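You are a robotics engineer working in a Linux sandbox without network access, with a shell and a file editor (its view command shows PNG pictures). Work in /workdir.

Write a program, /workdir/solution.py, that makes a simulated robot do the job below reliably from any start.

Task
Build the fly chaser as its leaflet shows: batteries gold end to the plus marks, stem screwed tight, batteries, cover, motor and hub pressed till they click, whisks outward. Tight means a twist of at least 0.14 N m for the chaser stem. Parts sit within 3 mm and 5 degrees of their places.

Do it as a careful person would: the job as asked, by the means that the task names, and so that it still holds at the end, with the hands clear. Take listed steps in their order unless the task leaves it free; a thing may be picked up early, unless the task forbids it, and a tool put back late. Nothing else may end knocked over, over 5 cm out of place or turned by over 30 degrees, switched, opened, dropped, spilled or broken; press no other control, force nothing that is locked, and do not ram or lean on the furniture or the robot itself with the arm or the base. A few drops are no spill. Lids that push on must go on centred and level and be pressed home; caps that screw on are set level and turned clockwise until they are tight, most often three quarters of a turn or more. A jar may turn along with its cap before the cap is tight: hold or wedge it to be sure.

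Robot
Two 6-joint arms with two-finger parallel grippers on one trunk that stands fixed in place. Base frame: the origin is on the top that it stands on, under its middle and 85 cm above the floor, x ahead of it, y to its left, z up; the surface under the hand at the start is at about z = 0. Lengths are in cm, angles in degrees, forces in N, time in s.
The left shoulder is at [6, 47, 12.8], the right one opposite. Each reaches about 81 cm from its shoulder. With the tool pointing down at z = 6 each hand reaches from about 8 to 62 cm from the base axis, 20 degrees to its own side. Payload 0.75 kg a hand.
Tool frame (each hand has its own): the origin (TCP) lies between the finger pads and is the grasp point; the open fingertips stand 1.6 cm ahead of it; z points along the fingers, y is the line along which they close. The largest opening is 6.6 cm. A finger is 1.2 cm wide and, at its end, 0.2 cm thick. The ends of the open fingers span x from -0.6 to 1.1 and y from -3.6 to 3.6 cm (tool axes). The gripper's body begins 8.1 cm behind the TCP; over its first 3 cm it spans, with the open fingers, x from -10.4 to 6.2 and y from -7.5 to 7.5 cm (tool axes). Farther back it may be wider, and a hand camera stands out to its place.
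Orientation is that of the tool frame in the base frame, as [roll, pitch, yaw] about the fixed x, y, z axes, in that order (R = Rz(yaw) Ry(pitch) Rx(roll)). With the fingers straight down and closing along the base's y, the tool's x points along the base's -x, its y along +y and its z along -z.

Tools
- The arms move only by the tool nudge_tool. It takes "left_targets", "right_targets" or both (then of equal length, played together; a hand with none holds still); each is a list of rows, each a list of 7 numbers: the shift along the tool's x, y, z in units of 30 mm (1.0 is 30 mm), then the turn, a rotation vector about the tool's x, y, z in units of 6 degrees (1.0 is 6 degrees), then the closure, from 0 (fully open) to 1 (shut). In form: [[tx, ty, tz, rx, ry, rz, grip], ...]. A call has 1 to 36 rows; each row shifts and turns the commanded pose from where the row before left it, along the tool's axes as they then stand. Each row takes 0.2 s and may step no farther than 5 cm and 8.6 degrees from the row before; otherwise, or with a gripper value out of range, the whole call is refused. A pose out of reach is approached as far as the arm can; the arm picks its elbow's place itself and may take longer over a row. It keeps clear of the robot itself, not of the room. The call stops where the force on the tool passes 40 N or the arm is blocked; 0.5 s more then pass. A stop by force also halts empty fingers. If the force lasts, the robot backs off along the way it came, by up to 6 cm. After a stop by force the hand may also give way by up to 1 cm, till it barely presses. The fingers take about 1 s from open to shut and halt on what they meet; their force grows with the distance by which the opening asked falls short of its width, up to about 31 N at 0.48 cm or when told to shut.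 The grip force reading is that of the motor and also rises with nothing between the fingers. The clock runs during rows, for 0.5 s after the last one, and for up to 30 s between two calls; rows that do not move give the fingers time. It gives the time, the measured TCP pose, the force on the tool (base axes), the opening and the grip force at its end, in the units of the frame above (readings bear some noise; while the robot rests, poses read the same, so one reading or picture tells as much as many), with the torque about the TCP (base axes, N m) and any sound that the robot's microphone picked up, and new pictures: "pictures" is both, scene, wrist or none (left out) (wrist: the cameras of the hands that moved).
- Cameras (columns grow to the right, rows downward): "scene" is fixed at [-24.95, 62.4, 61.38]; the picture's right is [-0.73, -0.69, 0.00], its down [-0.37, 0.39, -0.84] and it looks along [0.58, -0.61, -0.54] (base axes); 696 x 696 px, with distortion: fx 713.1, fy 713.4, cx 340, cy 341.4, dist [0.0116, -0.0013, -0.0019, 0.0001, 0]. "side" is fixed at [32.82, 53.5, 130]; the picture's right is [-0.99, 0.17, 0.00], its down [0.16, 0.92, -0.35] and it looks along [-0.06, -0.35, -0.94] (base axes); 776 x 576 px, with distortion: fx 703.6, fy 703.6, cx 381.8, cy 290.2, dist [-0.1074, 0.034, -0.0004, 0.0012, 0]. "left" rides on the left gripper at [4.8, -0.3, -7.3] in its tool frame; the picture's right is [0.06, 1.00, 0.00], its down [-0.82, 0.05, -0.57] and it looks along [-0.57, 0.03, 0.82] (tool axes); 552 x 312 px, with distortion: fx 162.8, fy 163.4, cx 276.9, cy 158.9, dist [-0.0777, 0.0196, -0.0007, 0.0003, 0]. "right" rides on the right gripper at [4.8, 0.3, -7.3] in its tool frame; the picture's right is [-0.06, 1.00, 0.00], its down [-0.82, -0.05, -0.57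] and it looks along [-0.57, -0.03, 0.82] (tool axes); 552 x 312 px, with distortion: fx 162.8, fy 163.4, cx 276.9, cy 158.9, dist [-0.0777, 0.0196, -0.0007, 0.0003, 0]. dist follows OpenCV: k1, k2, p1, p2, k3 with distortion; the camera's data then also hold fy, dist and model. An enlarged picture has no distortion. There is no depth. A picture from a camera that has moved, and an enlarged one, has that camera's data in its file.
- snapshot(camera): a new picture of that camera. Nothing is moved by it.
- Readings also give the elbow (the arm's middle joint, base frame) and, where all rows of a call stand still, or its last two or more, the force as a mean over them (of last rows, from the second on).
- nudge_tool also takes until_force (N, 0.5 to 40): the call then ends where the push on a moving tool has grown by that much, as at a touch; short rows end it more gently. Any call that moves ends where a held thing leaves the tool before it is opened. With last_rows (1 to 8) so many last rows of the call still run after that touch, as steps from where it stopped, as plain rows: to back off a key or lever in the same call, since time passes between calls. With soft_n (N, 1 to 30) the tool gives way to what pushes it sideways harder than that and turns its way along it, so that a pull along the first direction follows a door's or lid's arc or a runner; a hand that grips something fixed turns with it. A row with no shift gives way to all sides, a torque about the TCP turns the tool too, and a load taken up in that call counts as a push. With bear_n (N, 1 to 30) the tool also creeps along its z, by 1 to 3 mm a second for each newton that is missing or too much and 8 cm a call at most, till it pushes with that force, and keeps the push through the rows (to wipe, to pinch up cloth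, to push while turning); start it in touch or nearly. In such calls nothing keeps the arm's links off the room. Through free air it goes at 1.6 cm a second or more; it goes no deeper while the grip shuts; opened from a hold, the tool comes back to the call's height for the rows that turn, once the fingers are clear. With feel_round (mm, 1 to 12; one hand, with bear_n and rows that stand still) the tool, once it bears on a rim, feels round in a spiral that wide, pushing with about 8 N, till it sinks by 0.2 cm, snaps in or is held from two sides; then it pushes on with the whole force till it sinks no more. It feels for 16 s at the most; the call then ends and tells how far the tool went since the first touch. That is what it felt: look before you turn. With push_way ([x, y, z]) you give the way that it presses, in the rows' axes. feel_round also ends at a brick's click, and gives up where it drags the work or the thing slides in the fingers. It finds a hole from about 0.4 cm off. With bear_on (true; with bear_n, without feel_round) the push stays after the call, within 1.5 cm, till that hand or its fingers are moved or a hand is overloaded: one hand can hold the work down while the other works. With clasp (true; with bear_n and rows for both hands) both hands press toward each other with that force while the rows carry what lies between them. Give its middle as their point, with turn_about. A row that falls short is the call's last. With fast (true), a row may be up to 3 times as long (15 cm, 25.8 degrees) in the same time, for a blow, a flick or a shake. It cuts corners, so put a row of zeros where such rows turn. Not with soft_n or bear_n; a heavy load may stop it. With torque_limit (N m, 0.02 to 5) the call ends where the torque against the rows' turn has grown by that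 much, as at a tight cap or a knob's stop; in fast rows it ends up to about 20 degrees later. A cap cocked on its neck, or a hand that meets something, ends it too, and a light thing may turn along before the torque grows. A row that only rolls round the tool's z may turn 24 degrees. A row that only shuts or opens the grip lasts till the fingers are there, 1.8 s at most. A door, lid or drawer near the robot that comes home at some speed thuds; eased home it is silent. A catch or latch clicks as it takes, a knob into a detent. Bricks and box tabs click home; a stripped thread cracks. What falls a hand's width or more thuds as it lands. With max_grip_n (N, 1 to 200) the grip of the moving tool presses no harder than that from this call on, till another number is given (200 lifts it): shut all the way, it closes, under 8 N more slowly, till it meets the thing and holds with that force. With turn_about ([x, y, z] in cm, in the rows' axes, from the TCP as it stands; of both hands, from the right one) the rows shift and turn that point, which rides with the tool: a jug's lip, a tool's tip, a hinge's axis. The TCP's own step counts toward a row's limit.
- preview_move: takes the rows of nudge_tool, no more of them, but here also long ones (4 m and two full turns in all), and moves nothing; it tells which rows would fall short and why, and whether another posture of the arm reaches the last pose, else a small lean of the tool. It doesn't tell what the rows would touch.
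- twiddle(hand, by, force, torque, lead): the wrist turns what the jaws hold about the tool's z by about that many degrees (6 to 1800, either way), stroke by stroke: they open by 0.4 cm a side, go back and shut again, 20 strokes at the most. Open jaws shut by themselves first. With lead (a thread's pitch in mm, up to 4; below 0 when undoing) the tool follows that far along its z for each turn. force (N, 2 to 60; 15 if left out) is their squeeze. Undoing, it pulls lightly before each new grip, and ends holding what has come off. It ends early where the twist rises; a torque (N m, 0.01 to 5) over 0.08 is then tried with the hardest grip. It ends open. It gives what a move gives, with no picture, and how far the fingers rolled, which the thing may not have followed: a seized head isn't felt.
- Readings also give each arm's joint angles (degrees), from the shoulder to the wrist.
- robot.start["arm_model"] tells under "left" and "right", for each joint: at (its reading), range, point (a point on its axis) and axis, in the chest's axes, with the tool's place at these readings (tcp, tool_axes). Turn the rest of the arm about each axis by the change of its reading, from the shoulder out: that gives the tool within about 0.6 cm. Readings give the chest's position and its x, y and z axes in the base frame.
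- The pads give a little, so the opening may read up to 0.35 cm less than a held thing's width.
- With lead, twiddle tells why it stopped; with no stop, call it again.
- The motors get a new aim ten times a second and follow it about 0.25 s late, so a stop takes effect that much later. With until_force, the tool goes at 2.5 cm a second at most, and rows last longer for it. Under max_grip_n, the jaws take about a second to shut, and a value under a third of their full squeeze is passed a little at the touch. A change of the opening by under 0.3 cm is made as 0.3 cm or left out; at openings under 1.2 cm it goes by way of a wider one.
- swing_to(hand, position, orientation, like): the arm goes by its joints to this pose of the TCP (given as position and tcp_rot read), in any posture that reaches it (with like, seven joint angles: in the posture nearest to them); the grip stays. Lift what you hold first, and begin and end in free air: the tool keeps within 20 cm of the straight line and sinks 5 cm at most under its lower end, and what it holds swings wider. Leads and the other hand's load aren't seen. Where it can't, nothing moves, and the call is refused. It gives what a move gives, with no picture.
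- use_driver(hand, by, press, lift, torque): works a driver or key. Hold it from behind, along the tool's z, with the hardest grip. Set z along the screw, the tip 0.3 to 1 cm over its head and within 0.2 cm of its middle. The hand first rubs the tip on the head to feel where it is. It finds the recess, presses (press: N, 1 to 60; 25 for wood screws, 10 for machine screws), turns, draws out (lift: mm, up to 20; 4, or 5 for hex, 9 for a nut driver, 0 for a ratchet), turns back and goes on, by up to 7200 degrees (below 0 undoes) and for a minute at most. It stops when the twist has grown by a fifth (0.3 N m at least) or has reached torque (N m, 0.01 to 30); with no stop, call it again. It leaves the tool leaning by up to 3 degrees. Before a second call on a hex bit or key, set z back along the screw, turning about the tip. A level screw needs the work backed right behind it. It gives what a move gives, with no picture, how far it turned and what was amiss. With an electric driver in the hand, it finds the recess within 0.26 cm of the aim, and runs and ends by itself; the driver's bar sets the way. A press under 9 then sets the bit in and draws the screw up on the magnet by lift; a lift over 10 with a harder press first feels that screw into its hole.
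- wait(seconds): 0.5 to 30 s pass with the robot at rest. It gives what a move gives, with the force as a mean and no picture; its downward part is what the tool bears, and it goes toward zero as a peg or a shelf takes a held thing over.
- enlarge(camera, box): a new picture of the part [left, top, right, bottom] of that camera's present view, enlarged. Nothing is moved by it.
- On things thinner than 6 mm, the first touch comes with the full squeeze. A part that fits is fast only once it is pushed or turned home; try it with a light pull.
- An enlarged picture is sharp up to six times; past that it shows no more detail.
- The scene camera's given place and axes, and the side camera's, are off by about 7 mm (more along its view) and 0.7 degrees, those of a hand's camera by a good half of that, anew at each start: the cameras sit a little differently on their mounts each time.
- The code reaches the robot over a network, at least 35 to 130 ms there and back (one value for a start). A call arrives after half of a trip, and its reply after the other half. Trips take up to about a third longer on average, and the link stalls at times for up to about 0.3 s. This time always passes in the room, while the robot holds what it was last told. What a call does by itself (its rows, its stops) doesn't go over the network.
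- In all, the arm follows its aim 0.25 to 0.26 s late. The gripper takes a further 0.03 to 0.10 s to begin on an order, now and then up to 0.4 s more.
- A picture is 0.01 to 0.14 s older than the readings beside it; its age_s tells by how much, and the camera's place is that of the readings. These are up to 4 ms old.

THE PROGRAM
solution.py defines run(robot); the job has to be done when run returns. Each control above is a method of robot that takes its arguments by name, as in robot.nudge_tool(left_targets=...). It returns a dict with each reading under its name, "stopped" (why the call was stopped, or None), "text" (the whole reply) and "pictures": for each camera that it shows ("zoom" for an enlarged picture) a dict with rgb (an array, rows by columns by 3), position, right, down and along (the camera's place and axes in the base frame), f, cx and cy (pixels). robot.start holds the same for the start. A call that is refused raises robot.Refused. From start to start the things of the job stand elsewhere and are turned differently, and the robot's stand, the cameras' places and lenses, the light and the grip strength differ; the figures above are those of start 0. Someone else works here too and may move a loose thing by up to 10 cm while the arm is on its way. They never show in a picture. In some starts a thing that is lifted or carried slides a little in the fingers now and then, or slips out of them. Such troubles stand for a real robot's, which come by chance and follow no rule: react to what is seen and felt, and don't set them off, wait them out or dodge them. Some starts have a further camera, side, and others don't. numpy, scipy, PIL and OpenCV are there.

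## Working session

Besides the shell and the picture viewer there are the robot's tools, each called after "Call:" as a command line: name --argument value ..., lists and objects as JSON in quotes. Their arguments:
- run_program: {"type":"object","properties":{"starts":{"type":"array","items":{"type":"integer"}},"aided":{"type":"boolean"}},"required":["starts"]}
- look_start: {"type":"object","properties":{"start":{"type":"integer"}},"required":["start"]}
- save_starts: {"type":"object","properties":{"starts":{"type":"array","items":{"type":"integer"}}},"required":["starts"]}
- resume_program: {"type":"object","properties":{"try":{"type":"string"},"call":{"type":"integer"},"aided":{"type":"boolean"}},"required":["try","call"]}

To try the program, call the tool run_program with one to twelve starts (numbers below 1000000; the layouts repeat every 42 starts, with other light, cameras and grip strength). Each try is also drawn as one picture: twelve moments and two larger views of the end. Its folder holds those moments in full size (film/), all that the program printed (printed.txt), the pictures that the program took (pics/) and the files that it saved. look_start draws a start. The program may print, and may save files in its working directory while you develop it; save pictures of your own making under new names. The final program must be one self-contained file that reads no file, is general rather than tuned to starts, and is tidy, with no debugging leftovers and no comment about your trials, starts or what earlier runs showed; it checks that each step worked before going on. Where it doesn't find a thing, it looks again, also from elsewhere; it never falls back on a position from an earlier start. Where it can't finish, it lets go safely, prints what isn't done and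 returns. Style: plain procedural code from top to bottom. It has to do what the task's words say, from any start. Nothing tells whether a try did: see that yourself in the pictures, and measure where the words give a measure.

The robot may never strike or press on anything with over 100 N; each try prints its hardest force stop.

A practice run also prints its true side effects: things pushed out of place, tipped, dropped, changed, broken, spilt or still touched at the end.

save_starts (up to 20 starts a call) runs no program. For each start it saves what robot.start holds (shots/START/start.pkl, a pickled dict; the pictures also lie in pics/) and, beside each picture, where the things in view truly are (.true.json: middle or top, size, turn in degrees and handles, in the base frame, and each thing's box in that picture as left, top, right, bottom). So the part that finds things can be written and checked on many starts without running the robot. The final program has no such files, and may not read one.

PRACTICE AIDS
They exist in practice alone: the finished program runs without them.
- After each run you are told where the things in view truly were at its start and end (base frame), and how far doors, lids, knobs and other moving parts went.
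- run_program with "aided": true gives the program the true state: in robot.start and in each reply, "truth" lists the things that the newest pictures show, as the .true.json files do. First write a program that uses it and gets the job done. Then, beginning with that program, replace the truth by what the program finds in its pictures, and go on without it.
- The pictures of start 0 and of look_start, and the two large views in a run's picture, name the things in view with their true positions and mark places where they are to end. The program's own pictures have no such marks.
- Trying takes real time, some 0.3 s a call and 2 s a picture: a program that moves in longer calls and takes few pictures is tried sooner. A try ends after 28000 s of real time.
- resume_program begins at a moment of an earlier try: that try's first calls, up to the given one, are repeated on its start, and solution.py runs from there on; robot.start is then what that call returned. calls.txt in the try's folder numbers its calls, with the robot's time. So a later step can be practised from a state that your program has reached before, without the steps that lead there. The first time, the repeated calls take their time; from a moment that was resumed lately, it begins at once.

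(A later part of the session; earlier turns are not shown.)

```bash
cd /workdir; cat src/a_math.py src/b_shapes.py src/c_fit.py
```

```text
from contextlib import suppress
from itertools import islice, product

import cv2
import numpy as np
from numpy.linalg import inv
from scipy.sparse.csgraph import dijkstra
from scipy.spatial import ConvexHull
from scipy.spatial.distance import cdist
from scipy.spatial.transform import Rotation

# ---------------------------------------------------------------------------
# Poses are 4 x 4 matrices; lengths are in cm and angles in degrees.
# ---------------------------------------------------------------------------

X, Y, Z = np.eye(3)


def rot(vector):
    return cv2.Rodrigues(np.radians(np.asarray(vector, float)))[0]


def rotvec(R):
    return np.degrees(Rotation.from_matrix(R[:3, :3]).as_rotvec())


def pose(R=None, p=(0, 0, 0)):
    T = np.eye(4)
    if R is not None:
        T[:3, :3] = R
    T[:3, 3] = p
    return T


def shift(*p):
    return pose(None, np.ravel(p))


def turn(vector):
    return pose(rot(vector))


def apply(T, points):
    return np.asarray(points, float) @ T[:3, :3].T + T[:3, 3]


def norm(v):
    return np.linalg.norm(v, axis=-1)


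def unit(v):
    return np.asarray(v, float) / (norm(v)[..., None] + 1e-12)


def angle(a, b):
    return np.degrees(np.arccos(np.clip(unit(a) @ unit(b), -1, 1)))


def heading(v):
    return np.degrees(np.arctan2(v[1], v[0]))


def frames(x, z):
    """The rotation, or the stack of them, with this z axis whose x axis is nearest to x."""
    z = unit(z)
    y = unit(np.cross(z, x))
    return np.stack(np.broadcast_arrays(np.cross(y, z), y, z), -1)


def gap(A, B):
    """The shift and the turn, in world axes, that take pose A to pose B."""
    return np.r_[B[:3, 3] - A[:3, 3], rotvec(B[:3, :3] @ A[:3, :3].T)]


def moved(T, step):
    return pose(rot(step[3:]) @ T[:3, :3], T[:3, 3] + step[:3])


def ramp(v, low, high):
    return np.clip((v - low) / (high - low), 0, 1)


# ---------------------------------------------------------------------------
# Shapes: sets of painted convex solids.  Parts are drawn as they sit in the finished chaser.
# ---------------------------------------------------------------------------

NOTHING, HIDDEN, TEAL, RED, PINK, BLUE, GOLD, BLACK, WHITE, WOOD, HOLE, STEEL, GREEN, PAINTS = range(14)
PLAIN = (TEAL, RED, PINK, BLUE, BLACK, GREEN)
BOTH = (-1, 1)


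def box(x, y, z, fillet=0.0):
    """The corners of a box; a single number stands for the span from minus it to it."""
    x, y, z = ((-v, v) if np.isscalar(v) else v for v in (x, y, z))
    corners = np.array([(a, b, c) for a in x for b in y for c in z], float)
    if not fillet:
        return corners
    signs = np.sign(corners - corners.mean(0))
    ways = unit([w for w in np.ndindex(3, 3, 3) if max(w) == 2 and sum(w) != 3])
    return (corners[:, None] + fillet * signs[:, None] * (ways - 1)).reshape(-1, 3)


def lathe(profile, at=(0, 0), n=32):
    """The corners of a round solid about z, from pairs of radius and height."""
    a = np.arange(n) * 2 * np.pi / n
    return np.array([(at[0] + r * c, at[1] + r * s, z) for r, z in profile for c, s in zip(np.cos(a), np.sin(a))])


def along_x(corners):
    return corners[:, [2, 0, 1]]


def make_shape(solids):
    points, edges, sides, planes, balls = [], [], [], [], []
    for paint, corners in solids:
        hull = ConvexHull(corners)
        face, k = np.nonzero(hull.neighbors > np.arange(len(hull.neighbors))[:, None])
        normals = hull.equations[np.c_[face, hull.neighbors[face, k]], :3]
        bent = np.sum(normals[:, 0] * normals[:, 1], 1) < 0.99999
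        edges.append(hull.simplices[face[:, None], (k[:, None] + [1, 2]) % 3][bent] + sum(map(len, points)))
        sides.append(normals[bent])
        points.append(corners)
        planes.append(np.unique(hull.equations.round(5), axis=0).astype(np.float32))
        middle = (corners.min(0) + corners.max(0)) / 2
        balls.append([*middle, norm(corners - middle).max()])
    bounds = np.array([(corners.min(0), corners.max(0)) for corners in points], np.float32)
    points, edges, sides = map(np.concatenate, (points, edges, sides))
    skin = np.linspace(*points[edges.T], 16).reshape(-1, 3)
    skin = skin[np.unique(np.floor(skin / 1.1), axis=0, return_index=True)[1]]
    return dict(solids=solids, points=points, edges=edges, sides=sides, planes=planes, skin=np.c_[skin, np.full(len(skin), 0.3)],
                sharp=np.sum(sides[:, 0] * sides[:, 1], 1) < 0.75, balls=np.array(balls), bounds=bounds,
                paint=np.array([paint for paint, _ in solids]), spin=np.zeros(3))


HOLDER_X, CELL_Y, STUD_X, DECK_Z, BOARD_Z = -3.0, 1.61, 4.68, 2.19, 0.8
SOCKET_X = 1.99


def base_solids():
    deck, stud = DECK_Z, (STUD_X, 0)
    solids = [(TEAL, box(7.3, 4.48, (0, deck), 0.26)),
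              (BLACK, box((-6.3, 0.3), 2.71, (deck - 0.1, deck + 0.01))),
              (BLACK, lathe([(1.41, deck), (1.41, 2.44), (1.36, 2.49)], stud)),
              (STEEL, lathe([(0.375, 2.49), (0.375, 3.73), (0.275, 3.85)], stud, 16))]
    for j in BOTH:
        y = j * CELL_Y
        solids += [(BLACK, box((HOLDER_X + j * 3.13, HOLDER_X + j * 3.41), 3.0, (deck, 4.2))),
                   (GOLD, box((-2.88, -0.36), (y - 0.675, y + 0.675), (deck, deck + 0.02)))]
        for k in BOTH:
            clip = (HOLDER_X + k * 1.5, HOLDER_X + k * 2.1)
            solids += [(BLACK, box((HOLDER_X + k * 1.22, HOLDER_X + k * 3.41), (j * 2.72, j * 3.0), (deck, 4.2))),
                       (BLACK, box(clip, (y - 0.8, y + 0.8), (deck, deck + 0.37))),
                       (STEEL, box((HOLDER_X + k * 2.67, HOLDER_X + k * 3.1), (y - 0.37, y + 0.37), (deck + 0.3, 3.76)))]
            solids += [(BLACK, box(clip, (y + i * 0.8, y + i * 0.95), (deck, deck + 1.2))) for i in BOTH]
    return solids


def hub_solids():
    solids = [(RED, lathe([(0.895, 0), (0.895, 1.59)])), (RED, box(2.0, 0.5, (0, 1.589))),
              (HOLE, lathe([(0.36, -0.005), (0.36, 1.595)], n=16))]
    for k in BOTH:
        solids += [(RED, box((k * 1.27, k * 2.7), 0.72, (0, 1.59))),
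                   (HOLE, box((k * SOCKET_X - 0.415, k * SOCKET_X + 0.415), 0.415, (0.4, 1.595)))]
    return solids


def whisk_solids():
    rim = [(0.8, 0.51), (9.8, 1.39), (13.27, 1.23), (13.75, 1.03), (13.95, 0.55)]
    return [(BLACK, box(0.8, 0.7, (0, 1.6), 0.12)), (BLACK, box(0.4, 0.4, (-1.21, 0.2), 0.1)),
            (PINK, np.array([(x, k * y, z) for x, y in rim for k in BOTH for z in (0.91, 1.09)]))] + [
        (STEEL, lathe([(r, 1.04), (r, 1.1)], (x, 0), 20)) for x, r in ((6.9, 0.59), (9.41, 0.79), (12.12, 0.89))]


def board_solids():
    solids = [(WOOD, box(11.45, 31, (0, BOARD_Z))), (WOOD, box((-2.2, 8.7), (18.15, 18.85), (BOARD_Z, 3.08)))]
    solids += [(WOOD, box((x - 0.68, x + 0.68), (27.37, 28.73), (BOARD_Z, 2.1))) for x in (0.03, 6.52)]
    for y in CRADLES:
        solids += [(WOOD, box((-8.35, -6.35), (y - 0.2, y + 0.2), (BOARD_Z, 1.1)))]
        solids += [(WOOD, box((-7.35 + k * 0.75, -7.35 + k * 1.0), (y - 0.2, y + 0.2), (BOARD_Z, 1.9))) for k in BOTH]
    return solids


def finger_solids(opening, paint):
    """The two fingers in the tool frame: first their wedges, then their heels."""
    wedge = np.array([(x, y, z) for x, z, ys in ((-0.1, 1.55, (0, 0.08)), (0.93, 1.47, (0, 0.08)),
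                                                 (-1.78, -3, (0.46, 1.97)), (1.83, -3, (0.46, 1.97))) for y in ys])
    heel = np.array([(x, y, z) for x, z, out in ((-1.78, -3, 2.0), (1.9, -2.9, 2.3), (2.55, -3.9, 2.6), (2.75, -5, 2.8),
                                                 (1.9, -8, 3.4), (-1.6, -8, 3.2), (-2.7, -5, 2.8)) for y in (0.46, out)])
    return [(tint, (corners + [0, opening / 2, 0]) * [1, k, 1]) for tint, corners in ((paint, wedge), (HIDDEN, heel)) for k in BOTH]


CRADLES = (14.3, 17.9, 23.3, 26.9)
SHAPES = {name: make_shape(solids) for name, solids in dict(
    base=base_solids(),
    battery=[(BLUE, along_x(lathe([(0.64, -2.5), (0.72, -2.42), (0.72, 0.66)], n=24))),
             (GOLD, along_x(lathe([(0.72, 0.66), (0.72, 2.28), (0.64, 2.36)], n=24))),
             (GOLD, along_x(lathe([(0.27, 2.36), (0.27, 2.5)], n=12)))],
    cover=[(WHITE, box(3.75, 3.37, (0, 2.31))), (WHITE, box(2.01, 0.66, (2.0, 3.86), 0.15))],
    stem=[(STEEL, lathe([(1.09, 0), (1.09, 12)])), (HOLE, lathe([(0.44, -0.005), (0.44, 1)], n=16)),
          (STEEL, lathe([(0.595, 12), (0.595, 13.15), (0.54, 13.31), (0.4, 13.4)], n=20))],
    motor=[(TEAL, lathe([(1.63, 0), (1.7, 0.07), (1.7, 2.98)])), (WHITE, lathe([(1.705, 2.98), (1.705, 3.6)])),
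           (TEAL, lathe([(1.7, 3.6), (1.7, 4.13), (1.46, 4.48)])), (HOLE, lathe([(0.64, -0.005), (0.64, 1)], n=20)),
           (STEEL, lathe([(0.25, 4.48), (0.25, 5.53), (0.15, 5.68)], n=12))],
    hub=hub_solids(),
    whisk=whisk_solids(),
    board=board_solids(),
    leaflet=[(WHITE, np.array([(x + d, y, z) for x, z in ((-9.6, 0.75), (4.7, 26.5)) for y in (-21, 21) for d in (0, 0.15)]))],
    scale=[(GREEN, box((-6.9, 8.6), 8.25, (0, 17), 1.0)), (STEEL, box((-8.9, 10.0), 9.9, (19.9, 20.3))),
           (WHITE, along_x(lathe([(7.6, -8.3), (7.6, -6.8)], (0, 8.5))))],
    printer=[(BLACK, box((-9.4, 5.7), 5.9, (0, 7.7), 0.3)), (BLACK, box((-15.7, -9.4), 3.95, (0, 3.05), 0.3)),
             (BLACK, box((-3.75, 5.7), 5.9, (7.7, 10.6), 0.6)), (WHITE, lathe([(1, 7.7), (1, 7.95)], (-7.3, -2.5), 12))],
    table=[(HIDDEN, box(150, 150, (-5, 0)))],
    trunk=[(HIDDEN, lathe([(5.6, 0), (5.6, 8)], n=12)),
           (HIDDEN, np.r_[lathe([(3, 8)], n=8), lathe([(3, 60)], (-18, 0), 8)])] + [
        (HIDDEN, lathe(profile, (6, 47 * k), 12)) for k in BOTH for profile in ([(11, 0), (11, 1)], [(7, 0), (7, 8), (5, 16)])],
).items()}
SHAPES['battery']['spin'], SHAPES['stem']['spin'], SHAPES['motor']['spin'] = X, Z, Z


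def make_body(name, T, **more):
    return dict(name=name, shape=SHAPES[name], T=T, **more)


# ---------------------------------------------------------------------------
# Fitting the shapes to the edges in pictures
# ---------------------------------------------------------------------------

def project(view, points):
    """Pixels and depths of world points in a view."""
    c = apply(inv(view['T']), points)
    depth = c[..., 2]
    return c[..., :2] / np.maximum(depth, 0.3)[..., None] * view['f'] + view['c'], depth


def rays(view, pixels):
    """World directions through pixels, scaled to a depth of 1."""
    d = (np.asarray(pixels, float) - view['c']) / view['f']
    return np.concatenate([d, np.ones_like(d[..., :1])], -1) @ view['T'][:3, :3].T


def in_picture(view, pixels, margin=0):
    height, width = view['rgb'].shape[:2]
    return ((pixels > margin) & (pixels < [width - 1 - margin, height - 1 - margin])).all(-1)


def likeness(rgb, paint):
    """How well colours suit a paint, from 0 to 1."""
    r, g, b = np.moveaxis(rgb.astype(np.float32), -1, 0)
    top = np.maximum(np.maximum(r, g), b)
    scale = top + 12
    vivid = (top - np.minimum(np.minimum(r, g), b)) / scale
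    if paint == TEAL:
        return ramp((np.minimum(g, b) - r) / scale, 0.08, 0.24) * ramp(abs(g - b) / scale, 0.36, 0.22) * ramp(top, 18, 40)
    if paint == RED:
        return ramp((r - g - 1.5 * np.maximum(g - b, 0)) / scale, 0.12, 0.34) * ramp((b - g) / scale, 0.17, 0.08)
    if paint == PINK:
        return ramp((r - g) / scale, 0.1, 0.26) * ramp((b - g) / scale, 0.02, 0.11) * ramp(top, 25, 55)
    if paint == BLUE:
        return ramp((b - np.maximum(r, g)) / scale, 0.1, 0.3)
    if paint == GOLD:
        return ramp((g - b) / scale, 0.2, 0.42) * ramp((r - g) / scale, -0.05, 0.05) * ramp(top, 25, 60)
    if paint == BLACK:
        return ramp(top, 125, 65) * ramp(vivid * scale, 55, 25)
    if paint == WHITE:
        return ramp(top, 45, 120) * ramp(vivid, 0.42, 0.22)
    if paint == WOOD:
        return ramp((r - b) / scale, 0.1, 0.24) * ramp((g - b) / scale, 0.04, 0.12) * ramp((r - g) / scale, 0.0, 0.07)
    if paint == GREEN:
        return ramp((g - np.maximum(r, b)) / scale, 0.1, 0.25)
    if paint == HOLE:
        return ramp(top, 190, 110)
    return np.full(top.shape, 0.6, np.float32)


def cast(shape, T, origin, directions):
    """Where rays first meet a shape: their depths and the solids that they meet."""
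    origin = apply(inv(T), origin)
    directions = (directions @ T[:3, :3]).astype(np.float32)
    depth = np.full(len(directions), np.inf)
    solid = np.full(len(directions), -1)
    facing = np.zeros((len(directions), 3))
    to_balls = shape['balls'][:, :3] - origin
    along = unit(directions) @ to_balls.T
    near = norm(to_balls) ** 2 - along ** 2 < shape['balls'][:, 3] ** 2
    for k in np.flatnonzero(near.any(0)):
        rows, planes = np.flatnonzero(near[:, k]), shape['planes'][k]
        slope = directions[rows] @ planes[:, :3].T + np.float32(1e-9)
        t = (-planes[:, 3] - planes[:, :3] @ origin).astype(np.float32) / slope
        enter = np.where(slope < 0, t, -np.inf)
        face = enter.argmax(1)
        enter = enter[np.arange(len(rows)), face]
        hit = (enter < np.where(slope > 0, t, np.inf).min(1)) & (enter > 0) & (enter < depth[rows])
        depth[rows[hit]], solid[rows[hit]], facing[rows[hit]] = enter[hit], k, planes[face[hit], :3]
    return depth, solid, facing @ T[:3, :3].T


def cast_all(bodies, origin, directions):
    """Depth, paint and surface normal of what rays meet first among the bodies."""
    depth = np.full(len(directions), np.inf)
    paint = np.full(len(directions), NOTHING)
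    facing = np.zeros((len(directions), 3))
    for body in bodies:
        d, solid, n = cast(body['shape'], body['T'], origin, directions)
        hit = d < depth
        depth[hit], paint[hit], facing[hit] = d[hit], body['shape']['paint'][solid[hit]], n[hit]
    return depth, paint, facing


def outline(view, body, bodies, count):
    """Points on a body's visible edges, with the paints on both sides of them."""
    shape, T, eye = body['shape'], body['T'], view['T'][:3, 3]
    ends = shape['points'][shape['edges']]
    front = np.einsum('ijk,ik->ij', shape['sides'], apply(inv(T), eye) - ends[:, 0]) > 0
    edge = np.flatnonzero((front[:, 0] != front[:, 1]) | (front.all(1) & shape['sharp']))
    depth = project(view, apply(T, ends[edge]))[1]
    too_near = np.clip((2 - depth) / np.maximum(depth[:, ::-1] - depth, 0.001), 0, 1)
    ends[edge] += too_near[..., None] * (ends[edge, ::-1] - ends[edge])
    px, depth = project(view, apply(T, ends[edge]))
    size = np.array(view['rgb'].shape[1::-1])
    length = norm(np.diff(np.clip(px, 0, size), axis=1)[:, 0]).clip(0, 1e4) * (depth.min(1) > 1)
    full = norm(px[:, 1] - px[:, 0]).clip(0, 4000) * (length > 0)
    spacing = max(length.sum() / count, 2.5)
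    marks = np.arange(spacing / 2, full.sum(), spacing)
    which = np.searchsorted(np.cumsum(full), marks)
    part = (np.cumsum(full)[which] - marks) / full[which]
    edge, across = edge[which], unit(px[which, 1] - px[which, 0]) @ [[0, 1], [-1, 0]]
    local = ends[edge, 0] + part[:, None] * (ends[edge, 1] - ends[edge, 0])
    px, depth = project(view, apply(T, local))
    keep = in_picture(view, px, 4)
    across, local, px, depth = (a[keep] for a in (across, local, px, depth))
    looks = rays(view, np.concatenate([px, px - 2 * across, px + 2 * across]))
    d, paint, facing = (np.split(a, 3) for a in cast_all(bodies, eye, looks))
    same = paint[1] == paint[2]
    with np.errstate(invalid='ignore'):
        crease = (np.sum(facing[1] * facing[2], 1) < 0.6) | (abs(d[1] - d[2]) > 0.8)
    keep = (d[0] > depth - 0.04) & (~same | (crease & (paint[1] != NOTHING) & (paint[1] != BLACK)))
    keep &= (paint[1] != HIDDEN) & (paint[2] != HIDDEN)
    return dict(local=local[keep], px=px[keep], across=across[keep], paints=np.column_stack(paint[1:])[keep], spacing=spacing)


def edge_scores(view, line, reach):
    """Adds to an outline where, and how clearly, fitting edges lie across it."""
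    steps = np.arange(-reach - 4, reach + 5)
    grid = line['px'][:, None] + steps[None, :, None] * line['across'][:, None]
    along = (line['across'] @ [[0, 1], [-1, 0]])[:, None]
    colour = sum(cv2.remap(view['rgb'], (grid + k * along).astype(np.float32), None, cv2.INTER_LINEAR,
                           borderMode=cv2.BORDER_REPLICATE) for k in (-1, 0, 1)) / 3
    change = norm(colour[:, 2:] - colour[:, :-2])
    before, here, after = change[:, 2:-4], change[:, 3:-3], change[:, 4:-2]
    sides = (colour[:, 1:-7] + colour[:, 2:-6]) / 2, (colour[:, 6:-2] + colour[:, 7:-1]) / 2
    score = (here > before) * (here >= after) * here ** 2 / (here ** 2 + (6 + 0.05 * norm(colour[:, 4:-4])) ** 2)
    for k in (0, 1):
        own, other = line['paints'][:, k], line['paints'][:, 1 - k]
        for paint in np.unique(own[own != NOTHING]):
            rows = own == paint
            score[rows] *= 0.03 + 0.97 * likeness(sides[k][rows], paint)
            rows &= (other != paint) & (other != HOLE)
            score[rows] *= 1 - (0.85 if paint in PLAIN else 0.3) * likeness(sides[1 - k][rows], paint)
    score[line['paints'][:, 0] == line['paints'][:, 1]] *= 0.5
    line['score'] = score
    line['offset'] = steps[4:-4] + np.clip(0.5 * (after - before) / (2 * here - before - after + 1e-6), -0.5, 0.5)


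def pull(view, body, line, blur):
    """How far each outline point is from the picture's edge, and how sure that is."""
    world = apply(body['T'], line['local'])
    px, depth = project(view, world)
    off = line['offset'] - np.sum((px - line['px']) * line['across'], 1)[:, None]
    weight = line['score'] * np.exp(-0.5 * (off / blur) ** 2)
    weight *= weight / (weight.max(1, keepdims=True) + 1e-9)
    total = weight.sum(1)
    slope = np.column_stack([line['across'] * view['f'], -np.sum(line['across'] * (px - view['c']), 1)])
    slope = slope / np.maximum(depth, 1)[:, None] @ view['T'][:3, :3].T
    return (weight * off).sum(1) / (total + 1e-9), total / (total + 0.25), slope, world


def spread(shift_cm, turn_deg, R=np.eye(3)):
    """The information matrix of a pose that is known to so many cm and degrees along the axes of R."""
    both = np.kron(np.eye(2), R)
    return both @ np.diag(np.r_[np.ones(3) * shift_cm, np.ones(3) * turn_deg] ** -2.0) @ both.T


def fit(views, bodies, reach=12, rigs=(), count=260):
    """Moves the bodies that have an 'info', and the rigs that carry the views, till edges and shapes agree.

    Bodies with 'used' take part, the others only hide things.  Each used body gets a 'match' from 0 to 1.
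    A round body is kept from spinning, as that does not show."""
    used = [b for b in bodies if b.get('used', 'info' in b)]
    free = [b for b in bodies if 'info' in b] + list(rigs)
    slot = {id(node): slice(6 * k, 6 * k + 6) for k, node in enumerate(free)}
    priors = [node.get('prior', node['T']) for node in free]
    mounts = [inv(v['rig']['T']) @ v['T'] if id(v.get('rig')) in slot else None for v in views]
    lines, H = [], np.zeros((6 * len(free),) * 2)
    for width in [w for w in (reach, reach // 2) if w > 7] + [6, 4]:
        lines = [(v, b, outline(v, b, bodies + v.get('hiders', []), count)) for v in views for b in used]
        lines = [entry for entry in lines if len(entry[2]['px']) > 3]
        for view, body, line in lines:
            edge_scores(view, line, width)
        for blur in np.geomspace(width / 2, max(width / 6, 0.9), 5 if free else 0):
            H, push = np.zeros((6 * len(free),) * 2), np.zeros(6 * len(free))
            for view, body, line in lines:
                error, weight, slope, world = pull(view, body, line, blur)
                J = np.zeros((len(error), len(push)))
                for node, sign in ((body, 1), (view.get('rig'), -1)):
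                    if id(node) in slot:
                        J[:, slot[id(node)]] = sign * np.c_[slope, np.radians(np.cross(world - node['T'][:3, 3], slope))]
                weight = weight / (0.6 * blur) ** 2 / np.sqrt(max(weight.sum() / 12, 1))
                H += J.T @ (J * weight[:, None])
                push += J.T @ (error * weight)
            for node, prior in zip(free, priors):
                spin = np.r_[0, 0, 0, node['T'][:3, :3] @ node['shape']['spin']] if 'shape' in node else np.zeros(6)
                H[slot[id(node)], slot[id(node)]] += node['info'] + 1000 * np.outer(spin, spin)
                push[slot[id(node)]] += node['info'] @ gap(node['T'], prior)
            step = np.linalg.solve(H, push)
            for node in free:
                node['T'] = moved(node['T'], step[slot[id(node)]])
            for view, mount in zip(views, mounts):
                if mount is not None:
                    view['T'] = view['rig']['T'] @ mount
    for body in used:
        sure = [pull(v, b, line, 1.2)[1] for v, b, line in lines if b is body]
        body['seen'] = sum(map(len, sure))
        body['proof'] = sum((pull(v, b, line, 1.2)[1] - 0.33).sum() * line['spacing'] for v, b, line in lines if b is body)
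        body['match'] = np.mean(np.concatenate(sure)) / 0.8 if sure else 0.0
    for node in free:
        node['cov'] = inv(H)[slot[id(node)], slot[id(node)]]
    return lines


def sight_map(view, bodies):
    """Which pixels are not covered by the fingers or by these bodies."""
    height, width = view['rgb'].shape[:2]
    grid = np.mgrid[2:width:5, 2:height:5].T
    depth = cast_all(bodies + view.get('hiders', []), view['T'][:3, 3], rays(view, grid.reshape(-1, 2)))[0]
    free = cv2.erode(np.isinf(depth).reshape(grid.shape[:2]).astype(np.uint8), np.ones((3, 3)))
    return np.pad(cv2.resize(free, (width - 2, height - 2), interpolation=cv2.INTER_NEAREST), 1)


def nearness_maps(view, radius):
    """For each pixel, whether each paint, and an edge of each of 8 directions, is near."""
    if radius not in view['maps']:
        dx, dy = (cv2.Sobel(view['rgb'], cv2.CV_32F, *d, scale=0.25) for d in ((1, 0), (0, 1)))
        xx, xy, yy = (dx * dx).sum(2), (dx * dy).sum(2), (dy * dy).sum(2)
        power = np.hypot(xx - yy, 2 * xy)
        strength = power / (power + (7 + 0.05 * norm(view['rgb'])) ** 2)
        bins = np.arctan2(2 * xy, xx - yy) * 4 / np.pi
        layers = [likeness(view['rgb'], paint) for paint in range(PAINTS)]
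        layers += [strength * (abs((bins - k + 4) % 8 - 4) < 0.8) for k in range(8)]
        disc = cv2.getStructuringElement(cv2.MORPH_ELLIPSE, (2 * radius + 1,) * 2)
        layers = np.array([cv2.blur(cv2.dilate((255 * layer).astype(np.uint8), disc), (radius | 1,) * 2) for layer in layers])
        layers[[NOTHING, HIDDEN, STEEL, HOLE]] = 255
        view['maps'][radius] = layers
    return view['maps'][radius]


def disc_of(radius, step, plane=(X, Y)):
    grid = np.mgrid[-radius:radius + step / 2:step, -radius:radius + step / 2:step].reshape(2, -1).T
    return grid[norm(grid) <= radius + step / 2] @ np.array(plane)


def search(views, shape, poses, shifts, slack=0.35):
    """Tries a shape at these poses, each with all the shifts.  Returns the best score and shifted pose for each."""
    found = []
    for T in poses:
        body, total, count = dict(shape=shape, T=T), np.zeros(len(shifts)), np.full(len(shifts), 10.0)
        for view in views:
            line = outline(view, body, [body], 60)
            if len(line['px']) < 5:
                continue
            points = apply(inv(view['T']) @ T, line['local']).astype(np.float32)
            maps = nearness_maps(view, 2 ** int(np.clip(np.log2(slack * view['f'] / np.median(points[:, 2])) + 0.5, 0, 4)))
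            x, y, z = points.T[:, :, None] + (shifts @ view['T'][:3, :3]).T[:, None].astype(np.float32)
            _, height, width = maps.shape
            zoom = np.float32(view['f']) / np.maximum(z, 1)
            cell = (y * zoom + np.float32(view['c'][1] + 0.5)).clip(0, height - 1).astype(np.int32) * width
            cell += (x * zoom + np.float32(view['c'][0] + 0.5)).clip(0, width - 1).astype(np.int32)
            bins = PAINTS + np.rint(np.arctan2(*line['across'].T[::-1]) * 8 / np.pi).astype(int) % 8
            edge, left, right = (maps.take(cell + (layer * height * width)[:, None]) for layer in (bins, *line['paints'].T))
            shown = view['open'].take(cell)
            total += ((edge * shown).astype(np.float32) * left * right).sum(0) / 255 ** 3
            count += 0.25 * len(cell) + 0.75 * shown.sum(0)
        best = np.argmax(total / count)
        found.append((total[best] / count[best], shift(shifts[best]) @ T))
    return found
```

```bash
cd /workdir; cat src/d_arm.py src/e_move.py
```

```text
# ---------------------------------------------------------------------------
# The arms: kinematics and clearance
# ---------------------------------------------------------------------------

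HANDS = ('left', 'right')
OTHER = dict(left='right', right='left')
SHOULDER = dict(left=np.array([6, 47, 12.8]), right=np.array([6, -47, 12.8]))
SIGNS = dict(left=np.array([-1, 1, 1, -1, 1, -1]), right=np.ones(6))
LOWEST, HIGHEST = np.array([-175, -104, 2, -175, -105, -175]), np.array([175, 70, 178, 175, 126, 175])
UPPER_ARM, FOREARM, HAND_LENGTH = np.array([5.955, 0, 30]), 30.0, 19.98
MOUNTS = dict(left=pose(rot([-28.05, -26.48, 83.54]), (4.77, -0.27, -7.37)),
              right=pose(rot([-26.78, -28.58, 90.17]), (4.8, 0.27, -7.37)))
FULL_OPENING = 6.6


def hinge(axis, degrees):
    """Turns about the axis with this number, as a stack of poses."""
    i, j = (axis + 1) % 3, (axis + 2) % 3
    T = np.zeros(np.shape(degrees) + (4, 4)) + np.eye(4)
    T[..., i, i] = T[..., j, j] = np.cos(np.radians(degrees))
    T[..., j, i] = np.sin(np.radians(degrees))
    T[..., i, j] = -T[..., j, i]
    return T


def links(hand, joints):
    """The poses of upper arm, forearm and tool, for one set of joint angles or many."""
    a = np.moveaxis(joints * SIGNS[hand], -1, 0)
    upper = shift(SHOULDER[hand]) @ hinge(2, a[0]) @ hinge(1, a[1])
    fore = upper @ shift(UPPER_ARM) @ hinge(1, a[2])
    return upper, fore, fore @ shift(FOREARM * Z) @ hinge(2, a[3]) @ hinge(1, a[4]) @ hinge(2, a[5]) @ shift(HAND_LENGTH * Z)


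def tool_at(hand, joints):
    return links(hand, joints)[2]


def joints_for(hand, T, near=None):
    """Joint angles for tool poses, with the wrist least twisted or nearest to a posture; nan where out of reach."""
    x, y, z = np.moveaxis(T[..., :3, 3] - HAND_LENGTH * T[..., :3, 2] - SHOULDER[hand], -1, 0)
    upper, kink = norm(UPPER_ARM), np.arctan2(UPPER_ARM[0], UPPER_ARM[2])
    cos = (x ** 2 + y ** 2 + z ** 2 - upper ** 2 - FOREARM ** 2) / (2 * upper * FOREARM)
    bend = np.arccos(np.where(abs(cos) < 1, cos, np.nan))
    lean = np.arctan2(np.hypot(x, y), z) - np.arctan2(FOREARM * np.sin(bend), upper + FOREARM * cos)
    arm = np.degrees([np.arctan2(y, x), lean - kink, bend + kink])
    M = hinge(1, -arm[1] - arm[2]) @ hinge(2, -arm[0]) @ T
    both = [np.stack([*arm, *np.degrees([np.arctan2(k * M[..., 1, 2], k * M[..., 0, 2]), k * np.arccos(M[..., 2, 2].clip(-1, 1)),
                                         np.arctan2(k * M[..., 2, 1], -k * M[..., 2, 0])])], -1) * SIGNS[hand] for k in BOTH]
    cost = [abs(q[..., 3:4]) if near is None else abs(q - near)[..., 3:5].sum(-1, keepdims=True) for q in both]
    return np.where(cost[0] < cost[1], *both)


def joint_room(joints):
    """Degrees that a posture keeps from the joints' stops and from the straight elbow."""
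    room = np.minimum(np.minimum(joints - LOWEST, HIGHEST - joints).min(-1), joints[..., 2] - 22)
    return np.nan_to_num(room, nan=-99)


def ball_row(a, b, radius, count):
    return np.column_stack([np.linspace(a, b, count), np.full(count, radius)])


FINGER_BALLS = np.concatenate([ball_row((x0, y, z), (x1, y, z), r, 4) for x0, x1, y, z, r in (
    (-0.4, 0.85, 0.1, 1.48, 0.1), (-0.4, 0.9, 0.18, 1.0, 0.17), (-0.4, 0.9, 0.3, 0.45, 0.26), (-0.45, 0.9, 0.47, -0.2, 0.36),
    (-0.6, 0.95, 0.7, -1.0, 0.5), (-0.8, 1.05, 0.97, -2.0, 0.65), (-1.1, 1.4, 1.3, -3.2, 0.85), (-1.6, 1.7, 1.6, -4.8, 1.15),
    (-0.7, 0.7, 1.9, -6.8, 1.4))])
HAND_BALLS = np.concatenate([
    ball_row((-1.0, -6.1, -9.3), (-1.0, 6.1, -9.3), 1.7, 7), ball_row((1.0, -6.1, -9.3), (1.0, 6.1, -9.3), 1.7, 7),
    ball_row((0, 0, -12.2), (0, 0, -20), 3.5, 4), ball_row((3.2, 0, -9), (5, 0, -8), 1.3, 2),
    ball_row((-6.7, -1.2, -12), (-6.7, 1.2, -12), 1.9, 2), ball_row((-8.9, -1.2, -10.8), (-8.9, 1.2, -10.8), 1.9, 2),
    ball_row((-4, 0, -12), (-4, 0, -12), 1.8, 1)])
FOREARM_BALLS = np.concatenate([ball_row((0, 0, 0), (0, 0, 0), 5, 1), ball_row((0, 0, 4), (0, 0, 27), 3.9, 7)])
UPPER_BALLS = ball_row((0, 0, 14), (0, 0, 30), 3.6, 5)
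FINGERS = 2 * len(FINGER_BALLS)


def carried(T, balls):
    """Balls, given in the frame of a pose or of a stack of poses, in the world."""
    middles = balls[:, :3] @ np.swapaxes(T[..., :3, :3], -1, -2) + T[..., None, :3, 3]
    return np.concatenate([middles, np.broadcast_to(balls[:, 3:], middles.shape[:-1] + (1,))], -1)


def hand_balls(opening):
    return np.concatenate([(FINGER_BALLS + [0, opening / 2, 0, 0]) * [1, k, 1, 1] for k in BOTH] + [HAND_BALLS])


def arm_balls(hand, joints, tool_balls):
    """Balls that cover an arm, beginning with those that ride on its tool."""
    upper, fore, tool = links(hand, joints)
    return np.concatenate([carried(tool, tool_balls), carried(fore, FOREARM_BALLS), carried(upper, UPPER_BALLS)], -2)


def off_box(points, low, high):
    out = np.maximum(low - points, points - high)
    return norm(np.maximum(out, 0)) + np.minimum(out.max(-1), 0)


def clearance(balls, bodies, most=4.0):
    """How far each ball is from the bodies, less the leeway that a body asks for."""
    flat = balls.reshape(-1, 4).astype(np.float32)
    room = np.full(len(flat), most, np.float32)
    for body in bodies:
        radii = flat[:, 3] + np.float32(body.get('leeway', 0))
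        if 'balls' in body:
            local, middles = flat[:, :3], body['balls'][:, :3]
            rows = np.flatnonzero(off_box(local, middles.min(0) - 5, middles.max(0) + 5) - radii < room)
            apart = cdist(local[rows], middles) - body['balls'][:, 3]
            room[rows] = np.minimum(room[rows], apart.min(1) - radii[rows])
            continue
        bounds = body['shape']['bounds']
        local = apply(inv(body['T']), flat[:, :3]).astype(np.float32)
        near = np.flatnonzero(off_box(local, bounds[:, 0].min(0), bounds[:, 1].max(0)) - radii < room)
        for (low, high), planes in zip(bounds, body['shape']['planes']) if len(near) else ():
            apart = off_box(local[near], low, high) - radii[near]
            close = apart < room[near]
            rows = near[close]
            outside = (local[rows] @ planes[:, :3].T + planes[:, 3]).max(1) - radii[rows]
            room[rows] = np.minimum(room[rows], np.maximum(apart[close], outside))
    return room.reshape(balls.shape[:-1])


# ---------------------------------------------------------------------------
# Moving.  Poses and postures are the true ones: the readings plus the offsets found by calibration.
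# ---------------------------------------------------------------------------

STICTION = np.array([0.24, 0.58, 0.46, 0.12, 0.08, 0.3])
STIFFNESS = np.array([1.2, 3.7, 3.2, 1.1, 1.3, 0.4])
NIMBLE = np.array([0.1, 0.08, 0.2, 1, 1, 0])
DOWN = rot(180 * Y)
HOME = {hand: joints_for(hand, pose(DOWN, (24, 0.8 * SHOULDER[hand][1], 30))) for hand in HANDS}
state = {}


class Trouble(Exception):
    """A step did not work."""


class NoWay(Trouble):
    """A move was not begun, as no way was found for it."""


def begin(robot):
    state.clear()
    state.update(robot=robot, reading=robot.start, stirred=False, doubt=0, clicks=0, things=[], empty=[], failed=[], random=np.random.default_rng(0))
    for hand in HANDS:
        state[hand] = dict(offsets=np.zeros(6), seat=MOUNTS[hand], mount=MOUNTS[hand], closure=0.0, held=None, command=None,
                           way=np.zeros(6), came_from=None)


def read_tool(hand):
    reading = state['reading']
    return pose(Rotation.from_euler('xyz', reading[hand + '_tcp_rot'], degrees=True).as_matrix(), reading[hand + '_position'])


def read_joints(hand):
    """The joint readings, sharpened by the finer reading of the tool's place."""
    joints = np.delete(state['reading'][hand + '_joint angles'], 2)
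    miss = read_tool(hand)[:3, 3] - tool_at(hand, joints)[:3, 3]
    return joints + np.linalg.lstsq(jacobian(hand, joints)[:3], miss, rcond=0.05)[0]


def jacobian(hand, joints, point=(0, 0, 0)):
    """The shift of a point on the tool, and the tool's turn, per degree of each joint."""
    T = tool_at(hand, joints) @ shift(point)
    return np.column_stack([gap(T, near @ shift(point)) for near in tool_at(hand, joints + 0.01 * np.eye(6))]) / 0.01


def posture(hand):
    return read_joints(hand) + state[hand]['offsets']


def tool(hand):
    return tool_at(hand, posture(hand))


def opening(hand):
    return state['reading'][hand + '_opening']


def clicked(reply):
    return 'snap' in (reply.get('heard') or '')


def call(control, commands=None, may_stop=False, **arguments):
    """Uses a control of the robot and keeps the readings, the arms' commands and the places of held things up to date."""
    before, commands = {hand: read_joints(hand) for hand in HANDS}, commands or {}
    try:
        reply = getattr(state['robot'], control)(**arguments)
    except state['robot'].Refused as refusal:
        raise NoWay(f'the robot refused: {refusal}')
    stopped = reply['stopped'] or ''
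    state.update(reading=reply, stirred=control != 'wait', clicks=state['clicks'] + clicked(reply))
    if reply['stopped'] or reply.get('heard'): note(control, extra(reply))  # debug
    for hand in HANDS:
        arm, went = state[hand], read_joints(hand) - before[hand]
        arm['way'] = np.where(abs(went) > 0.12, np.sign(went), arm['way'])
        arm['command'] = None if stopped else commands.get(hand, arm['command'])
        if hand in commands:
            arm['came_from'] = before[hand] + arm['offsets'] if 'force' in stopped and not may_stop else None
    for hand in HANDS:
        body = state[hand]['held']
        if body is not None:
            body['T'] = tool(hand) @ body['in_hand']
            if opening(hand) < body['width'] - 0.7 or f'({hand} hand): the held thing left' in stopped:
                state[hand]['held'], body['slipped'] = None, True
                raise Trouble(f"the {body['name']} slipped out of the fingers")
    if stopped and not may_stop:
        raise Trouble(stopped.split(';')[0])
    return reply


def sag(hand, joints):
    """How far the arm's weight pulls each joint off its command."""
    return 1.18 * jacobian(hand, joints, -HAND_LENGTH * Z)[2] + 1.05 * jacobian(hand, joints)[2] * [0, 0, 0, 1, 1, 0]


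def swing(hand, joints):
    """Goes to a posture along a straight line in joint space; by rows where the robot might choose another posture."""
    now = posture(hand)
    command = joints - state[hand]['offsets'] + sag(hand, joints) + STICTION * np.clip(joints - now, -1, 1)
    T = tool_at(hand, command)
    if min(joints[4], now[4]) > 10 and abs(joints[3]) < 100:
        with suppress(NoWay):
            return call('swing_to', {hand: command}, hand=hand, position=T[:3, 3].tolist(), like=np.insert(command, 2, 0).tolist(),
                        orientation=Rotation.from_matrix(T[:3, :3]).as_euler('xyz', degrees=True).tolist())
    poses = tool_at(hand, np.linspace(command_of(hand), command, 13))
    count = int(12 * max(max(norm(step[:3]) / 3.5, norm(step[3:]) / 7) for step in map(gap, poses, poses[1:]))) + 2
    for commands in np.array_split(np.linspace(command_of(hand), command, count + 1)[1:], count // 36 + 1):
        send(hand, commands)


def command_of(hand):
    """The joint angles that the arm is told to hold; after a stop they are the measured ones."""
    if state[hand]['command'] is None:
        state[hand]['command'] = read_joints(hand)
    return state[hand]['command']


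def send(hand, commands, **options):
    """Runs through commanded joint angles, one row for each."""
    arm = state[hand]
    poses = tool_at(hand, np.vstack([command_of(hand), commands]))
    rows = [[*(D[:3, 3] / 3).tolist(), *(rotvec(D) / 6).tolist(), arm['closure']] for D in inv(poses[:-1]) @ poses[1:]]
    arm['way'] = np.clip(arm['way'] + (commands[-1] - arm['command']) / STICTION, -1, 1)
    return call('nudge_tool', {hand: commands[-1]}, pictures='none', **{hand + '_targets': rows}, **options)


def follow(hand, postures, **options):
    """Follows postures closely: each joint's command leads by its stiction in the way that it is going."""
    arm = state[hand]
    now = last = posture(hand)
    way, commands = arm['way'], []
    for joints in postures:
        going = abs(joints - last) > 0.08
        way, last = np.where(going, np.sign(joints - last), way), np.where(going, joints, last)
        commands.append(command_of(hand) + joints - now + STICTION * (way - arm['way']))
    return send(hand, np.array(commands), **options)


def lean(hand, force, point, rows=4):
    """Adds a force, in N, to what a point on the tool presses with: each joint is strained by its share."""
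    torques = np.degrees(force @ jacobian(hand, posture(hand), point)[:3]) / 100
    return send(hand, command_of(hand) + np.linspace(0, torques / STIFFNESS, rows + 1)[1:], may_stop=True)


def relax(hand):
    """Takes the strain out of an arm that presses or pulls."""
    if state[hand]['command'] is not None:
        joints = read_joints(hand)
        send(hand, np.linspace(state[hand]['command'], joints + sag(hand, joints), 5)[1:], may_stop=True)
        state[hand]['way'] = np.zeros(6)


def line_of(A, B, pace):
    """Evenly spaced poses from A, which is left out, to B."""
    step = gap(A, B)
    count = int(min(max(norm(step[:3]) / pace, norm(step[3:]) / 6), 35)) + 1
    return np.array([moved(A, step * k / count) for k in range(1, count + 1)])


def glide(hand, T, pace=1.5, **options):
    """Moves the tool along a straight line, by so many cm a row."""
    postures = joints_for(hand, line_of(tool(hand), T, pace), posture(hand))
    if not ((postures > LOWEST) & (postures < HIGHEST) & (postures[:, 2:3] > 15)).all():
        raise NoWay('the way is out of reach')
    return follow(hand, postures, **options)


def miss_of(hand, T, point):
    return gap(tool(hand) @ shift(point), T @ shift(point))


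def settle(hand, T, point=(0, 0, 0), within=0.15):
    """Glides to a pose and makes up for what the soft joints fall short by."""
    glide(hand, T, 0.8)
    for _ in range(3):
        miss = miss_of(hand, T, point)
        if norm(miss[:3]) < 2 * within and norm(miss[3:]) < 0.9:
            break
        follow(hand, [joints_for(hand, T, posture(hand))])


def force_on(hand):
    return np.array(state['reading'][hand + '_force'])


def steering(hand, point, way, by):
    """The turns of the light joints that shift a point on the tool by so much across a way."""
    J = (np.eye(3) - np.outer(way, way)) @ jacobian(hand, posture(hand), point)[:3]
    return NIMBLE * np.linalg.lstsq(J * NIMBLE, by, rcond=0.01)[0]


def creep(hand, T, point, way, within, most=0.8, tries=8):
    """Inches along a way till a point on the tool is as far as at pose T, while the light wrist joints steer it.

    The command runs only so many cm ahead of the tool, and no farther once the tool bears on something;
    so many more steps may only steer.  Returns by how much the point falls short."""
    across, lead, idle = np.eye(3) - np.outer(way, way), 0.0, force_on(hand)
    miss = miss_of(hand, T, point)[:3]
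    while tries > 0 and (miss @ way > 0.08 or norm(across @ miss) > within):
        bearing = (idle - force_on(hand)) @ way > 8
        stride = 0.2 if miss @ way > 0.08 and lead < most and not bearing else 0.0
        step = np.linalg.solve(jacobian(hand, posture(hand), point), np.r_[stride * way, 0, 0, 0])
        if norm(across @ miss) > 0.06 or not stride:
            step += steering(hand, point, way, 0.6 * unit(across @ miss) * min(norm(across @ miss), 0.3))
        trace.append((round(miss @ way * 100), *(across @ miss * 100)[:2].round().astype(int).tolist(), (idle - force_on(hand)) @ way))  # debug
        send(hand, [command_of(hand) + step])
        before, miss = miss, miss_of(hand, T, point)[:3]
        lead, tries = max(lead + stride + (miss - before) @ way, 0), tries - (0.1 if stride else 2 if bearing else 1)
    note('creep', *['%d:%d,%d/%d' % t for t in trace], miss); trace.clear()  # debug
    return miss @ way


def grip(hand, width):
    arm = state[hand]
    arm['closure'] = float(np.clip(1 - width / FULL_OPENING, 0, 1))
    return call('nudge_tool', pictures='none', **{hand + '_targets': [[0.0] * 6 + [arm['closure']]]})


def things_but(*left_out):
    return [body for body in state['things'] if not any(body is other for other in left_out)]


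def arm_body(hand):
    return dict(balls=arm_balls(hand, posture(hand), hand_balls(opening(hand))))


def obstacles(hand, *left_out):
    return things_but(state[hand]['held'], *left_out) + [arm_body(OTHER[hand])]


def tool_balls(hand):
    balls, held = hand_balls(opening(hand)), state[hand]['held']
    return balls if held is None else np.vstack([balls, carried(held['in_hand'], held['shape']['skin'])])


def room_at(hand, postures, bodies, balls=None):
    """The clearance of the arm, and of what it holds, at postures."""
    return clearance(arm_balls(hand, postures, tool_balls(hand) if balls is None else balls), bodies).min(-1)


def strides(hand, a, b, length):
    """How many pieces a joint move must be cut into for no part of the arm to go farther than a length in each."""
    return int(abs(b - a) @ [0.9, 0.9, 0.7, 0.3, 0.4, 0.22] / length) + 1


def route(hand, goal, margin=2.8):
    """Postures, joined by straight joint moves, that lead clear of everything to the goal; a part is carried as low as can be."""
    start, bodies, balls = posture(hand), obstacles(hand), tool_balls(hand)
    ends = room_at(hand, np.array([start, goal]), bodies, balls)
    seeds = np.array([start, goal, (start + goal) / 2, HOME[hand]])
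    level = tool_at(hand, seeds[:2])[:, 2, 3].max(initial=10) if state[hand]['held'] is not None else np.inf
    for count, above in ((0, 3), (50, 3), (80, 7), (100, 12), (120, np.inf), (250, np.inf)) if ends[1] > 0.2 else ():
        vias = np.tile(seeds, (5 * count, 1)) + state['random'].normal((0, -10, 0, 0, 0, 0), (14, 14, 14, 25, 25, 25), (20 * count, 6))
        x, _, z = tool_at(hand, vias)[:, :3, 3].T
        vias = vias[(joint_room(vias) > 3) & (vias[:, 2] < 140) & (x > 12) & (z > 4) & (z < level + above)][:count]
        nodes = np.vstack([start, goal, vias[room_at(hand, vias, bodies, balls) > margin] if len(vias) else vias])
        cost = cdist(*[nodes * [1, 1, 1, 0.5, 0.6, 0.3]] * 2) + 20
        free = set()
        for _ in range(150):
            far, before = dijkstra(cost, indices=1, return_predecessors=True)
            if np.isinf(far[0]):
                break
            path = [0]
            while path[-1] != 1:
                path.append(before[path[-1]])
            for a, b in zip(path, path[1:]):
                if (a, b) not in free:
                    way = np.linspace(nodes[a], nodes[b], strides(hand, nodes[a], nodes[b], 3) + 1)
                    places = tool_at(hand, way)[:, :3, 3]
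                    needed = np.minimum((ends - 0.3 + 0.15 * cdist(places, tool_at(hand, seeds[:2])[:, :3, 3])).min(1), margin)
                    if places[:, 2].max() > level + above + 1 or (room_at(hand, way, bodies, balls) < needed).any():
                        cost[a, b] = cost[b, a] = np.inf
                        break
                    free.add((a, b))
            else:
                return nodes[path]
    raise NoWay(f'no free way for the {hand} arm')


def travel(hand, goal):
    """Takes the arm to a posture by a free way."""
    path = route(hand, goal)
    for a, b in zip(path, path[1:]):
        places = tool_at(hand, np.linspace(a, b, 9))[:, :3, 3]
        count = int(max(norm(np.diff(places, axis=0)).sum() / 28, (places[[0, -1], 2].min() - places[:, 2].min()) / 2.5)) + 1
        for joints in np.linspace(a, b, count + 1)[1:]:
            swing(hand, joints)


def park(hand):
    """Takes an empty hand out of the way."""
    if state[hand]['held'] is None and abs(posture(hand) - HOME[hand]).max() > 4:
        travel(hand, HOME[hand])
```

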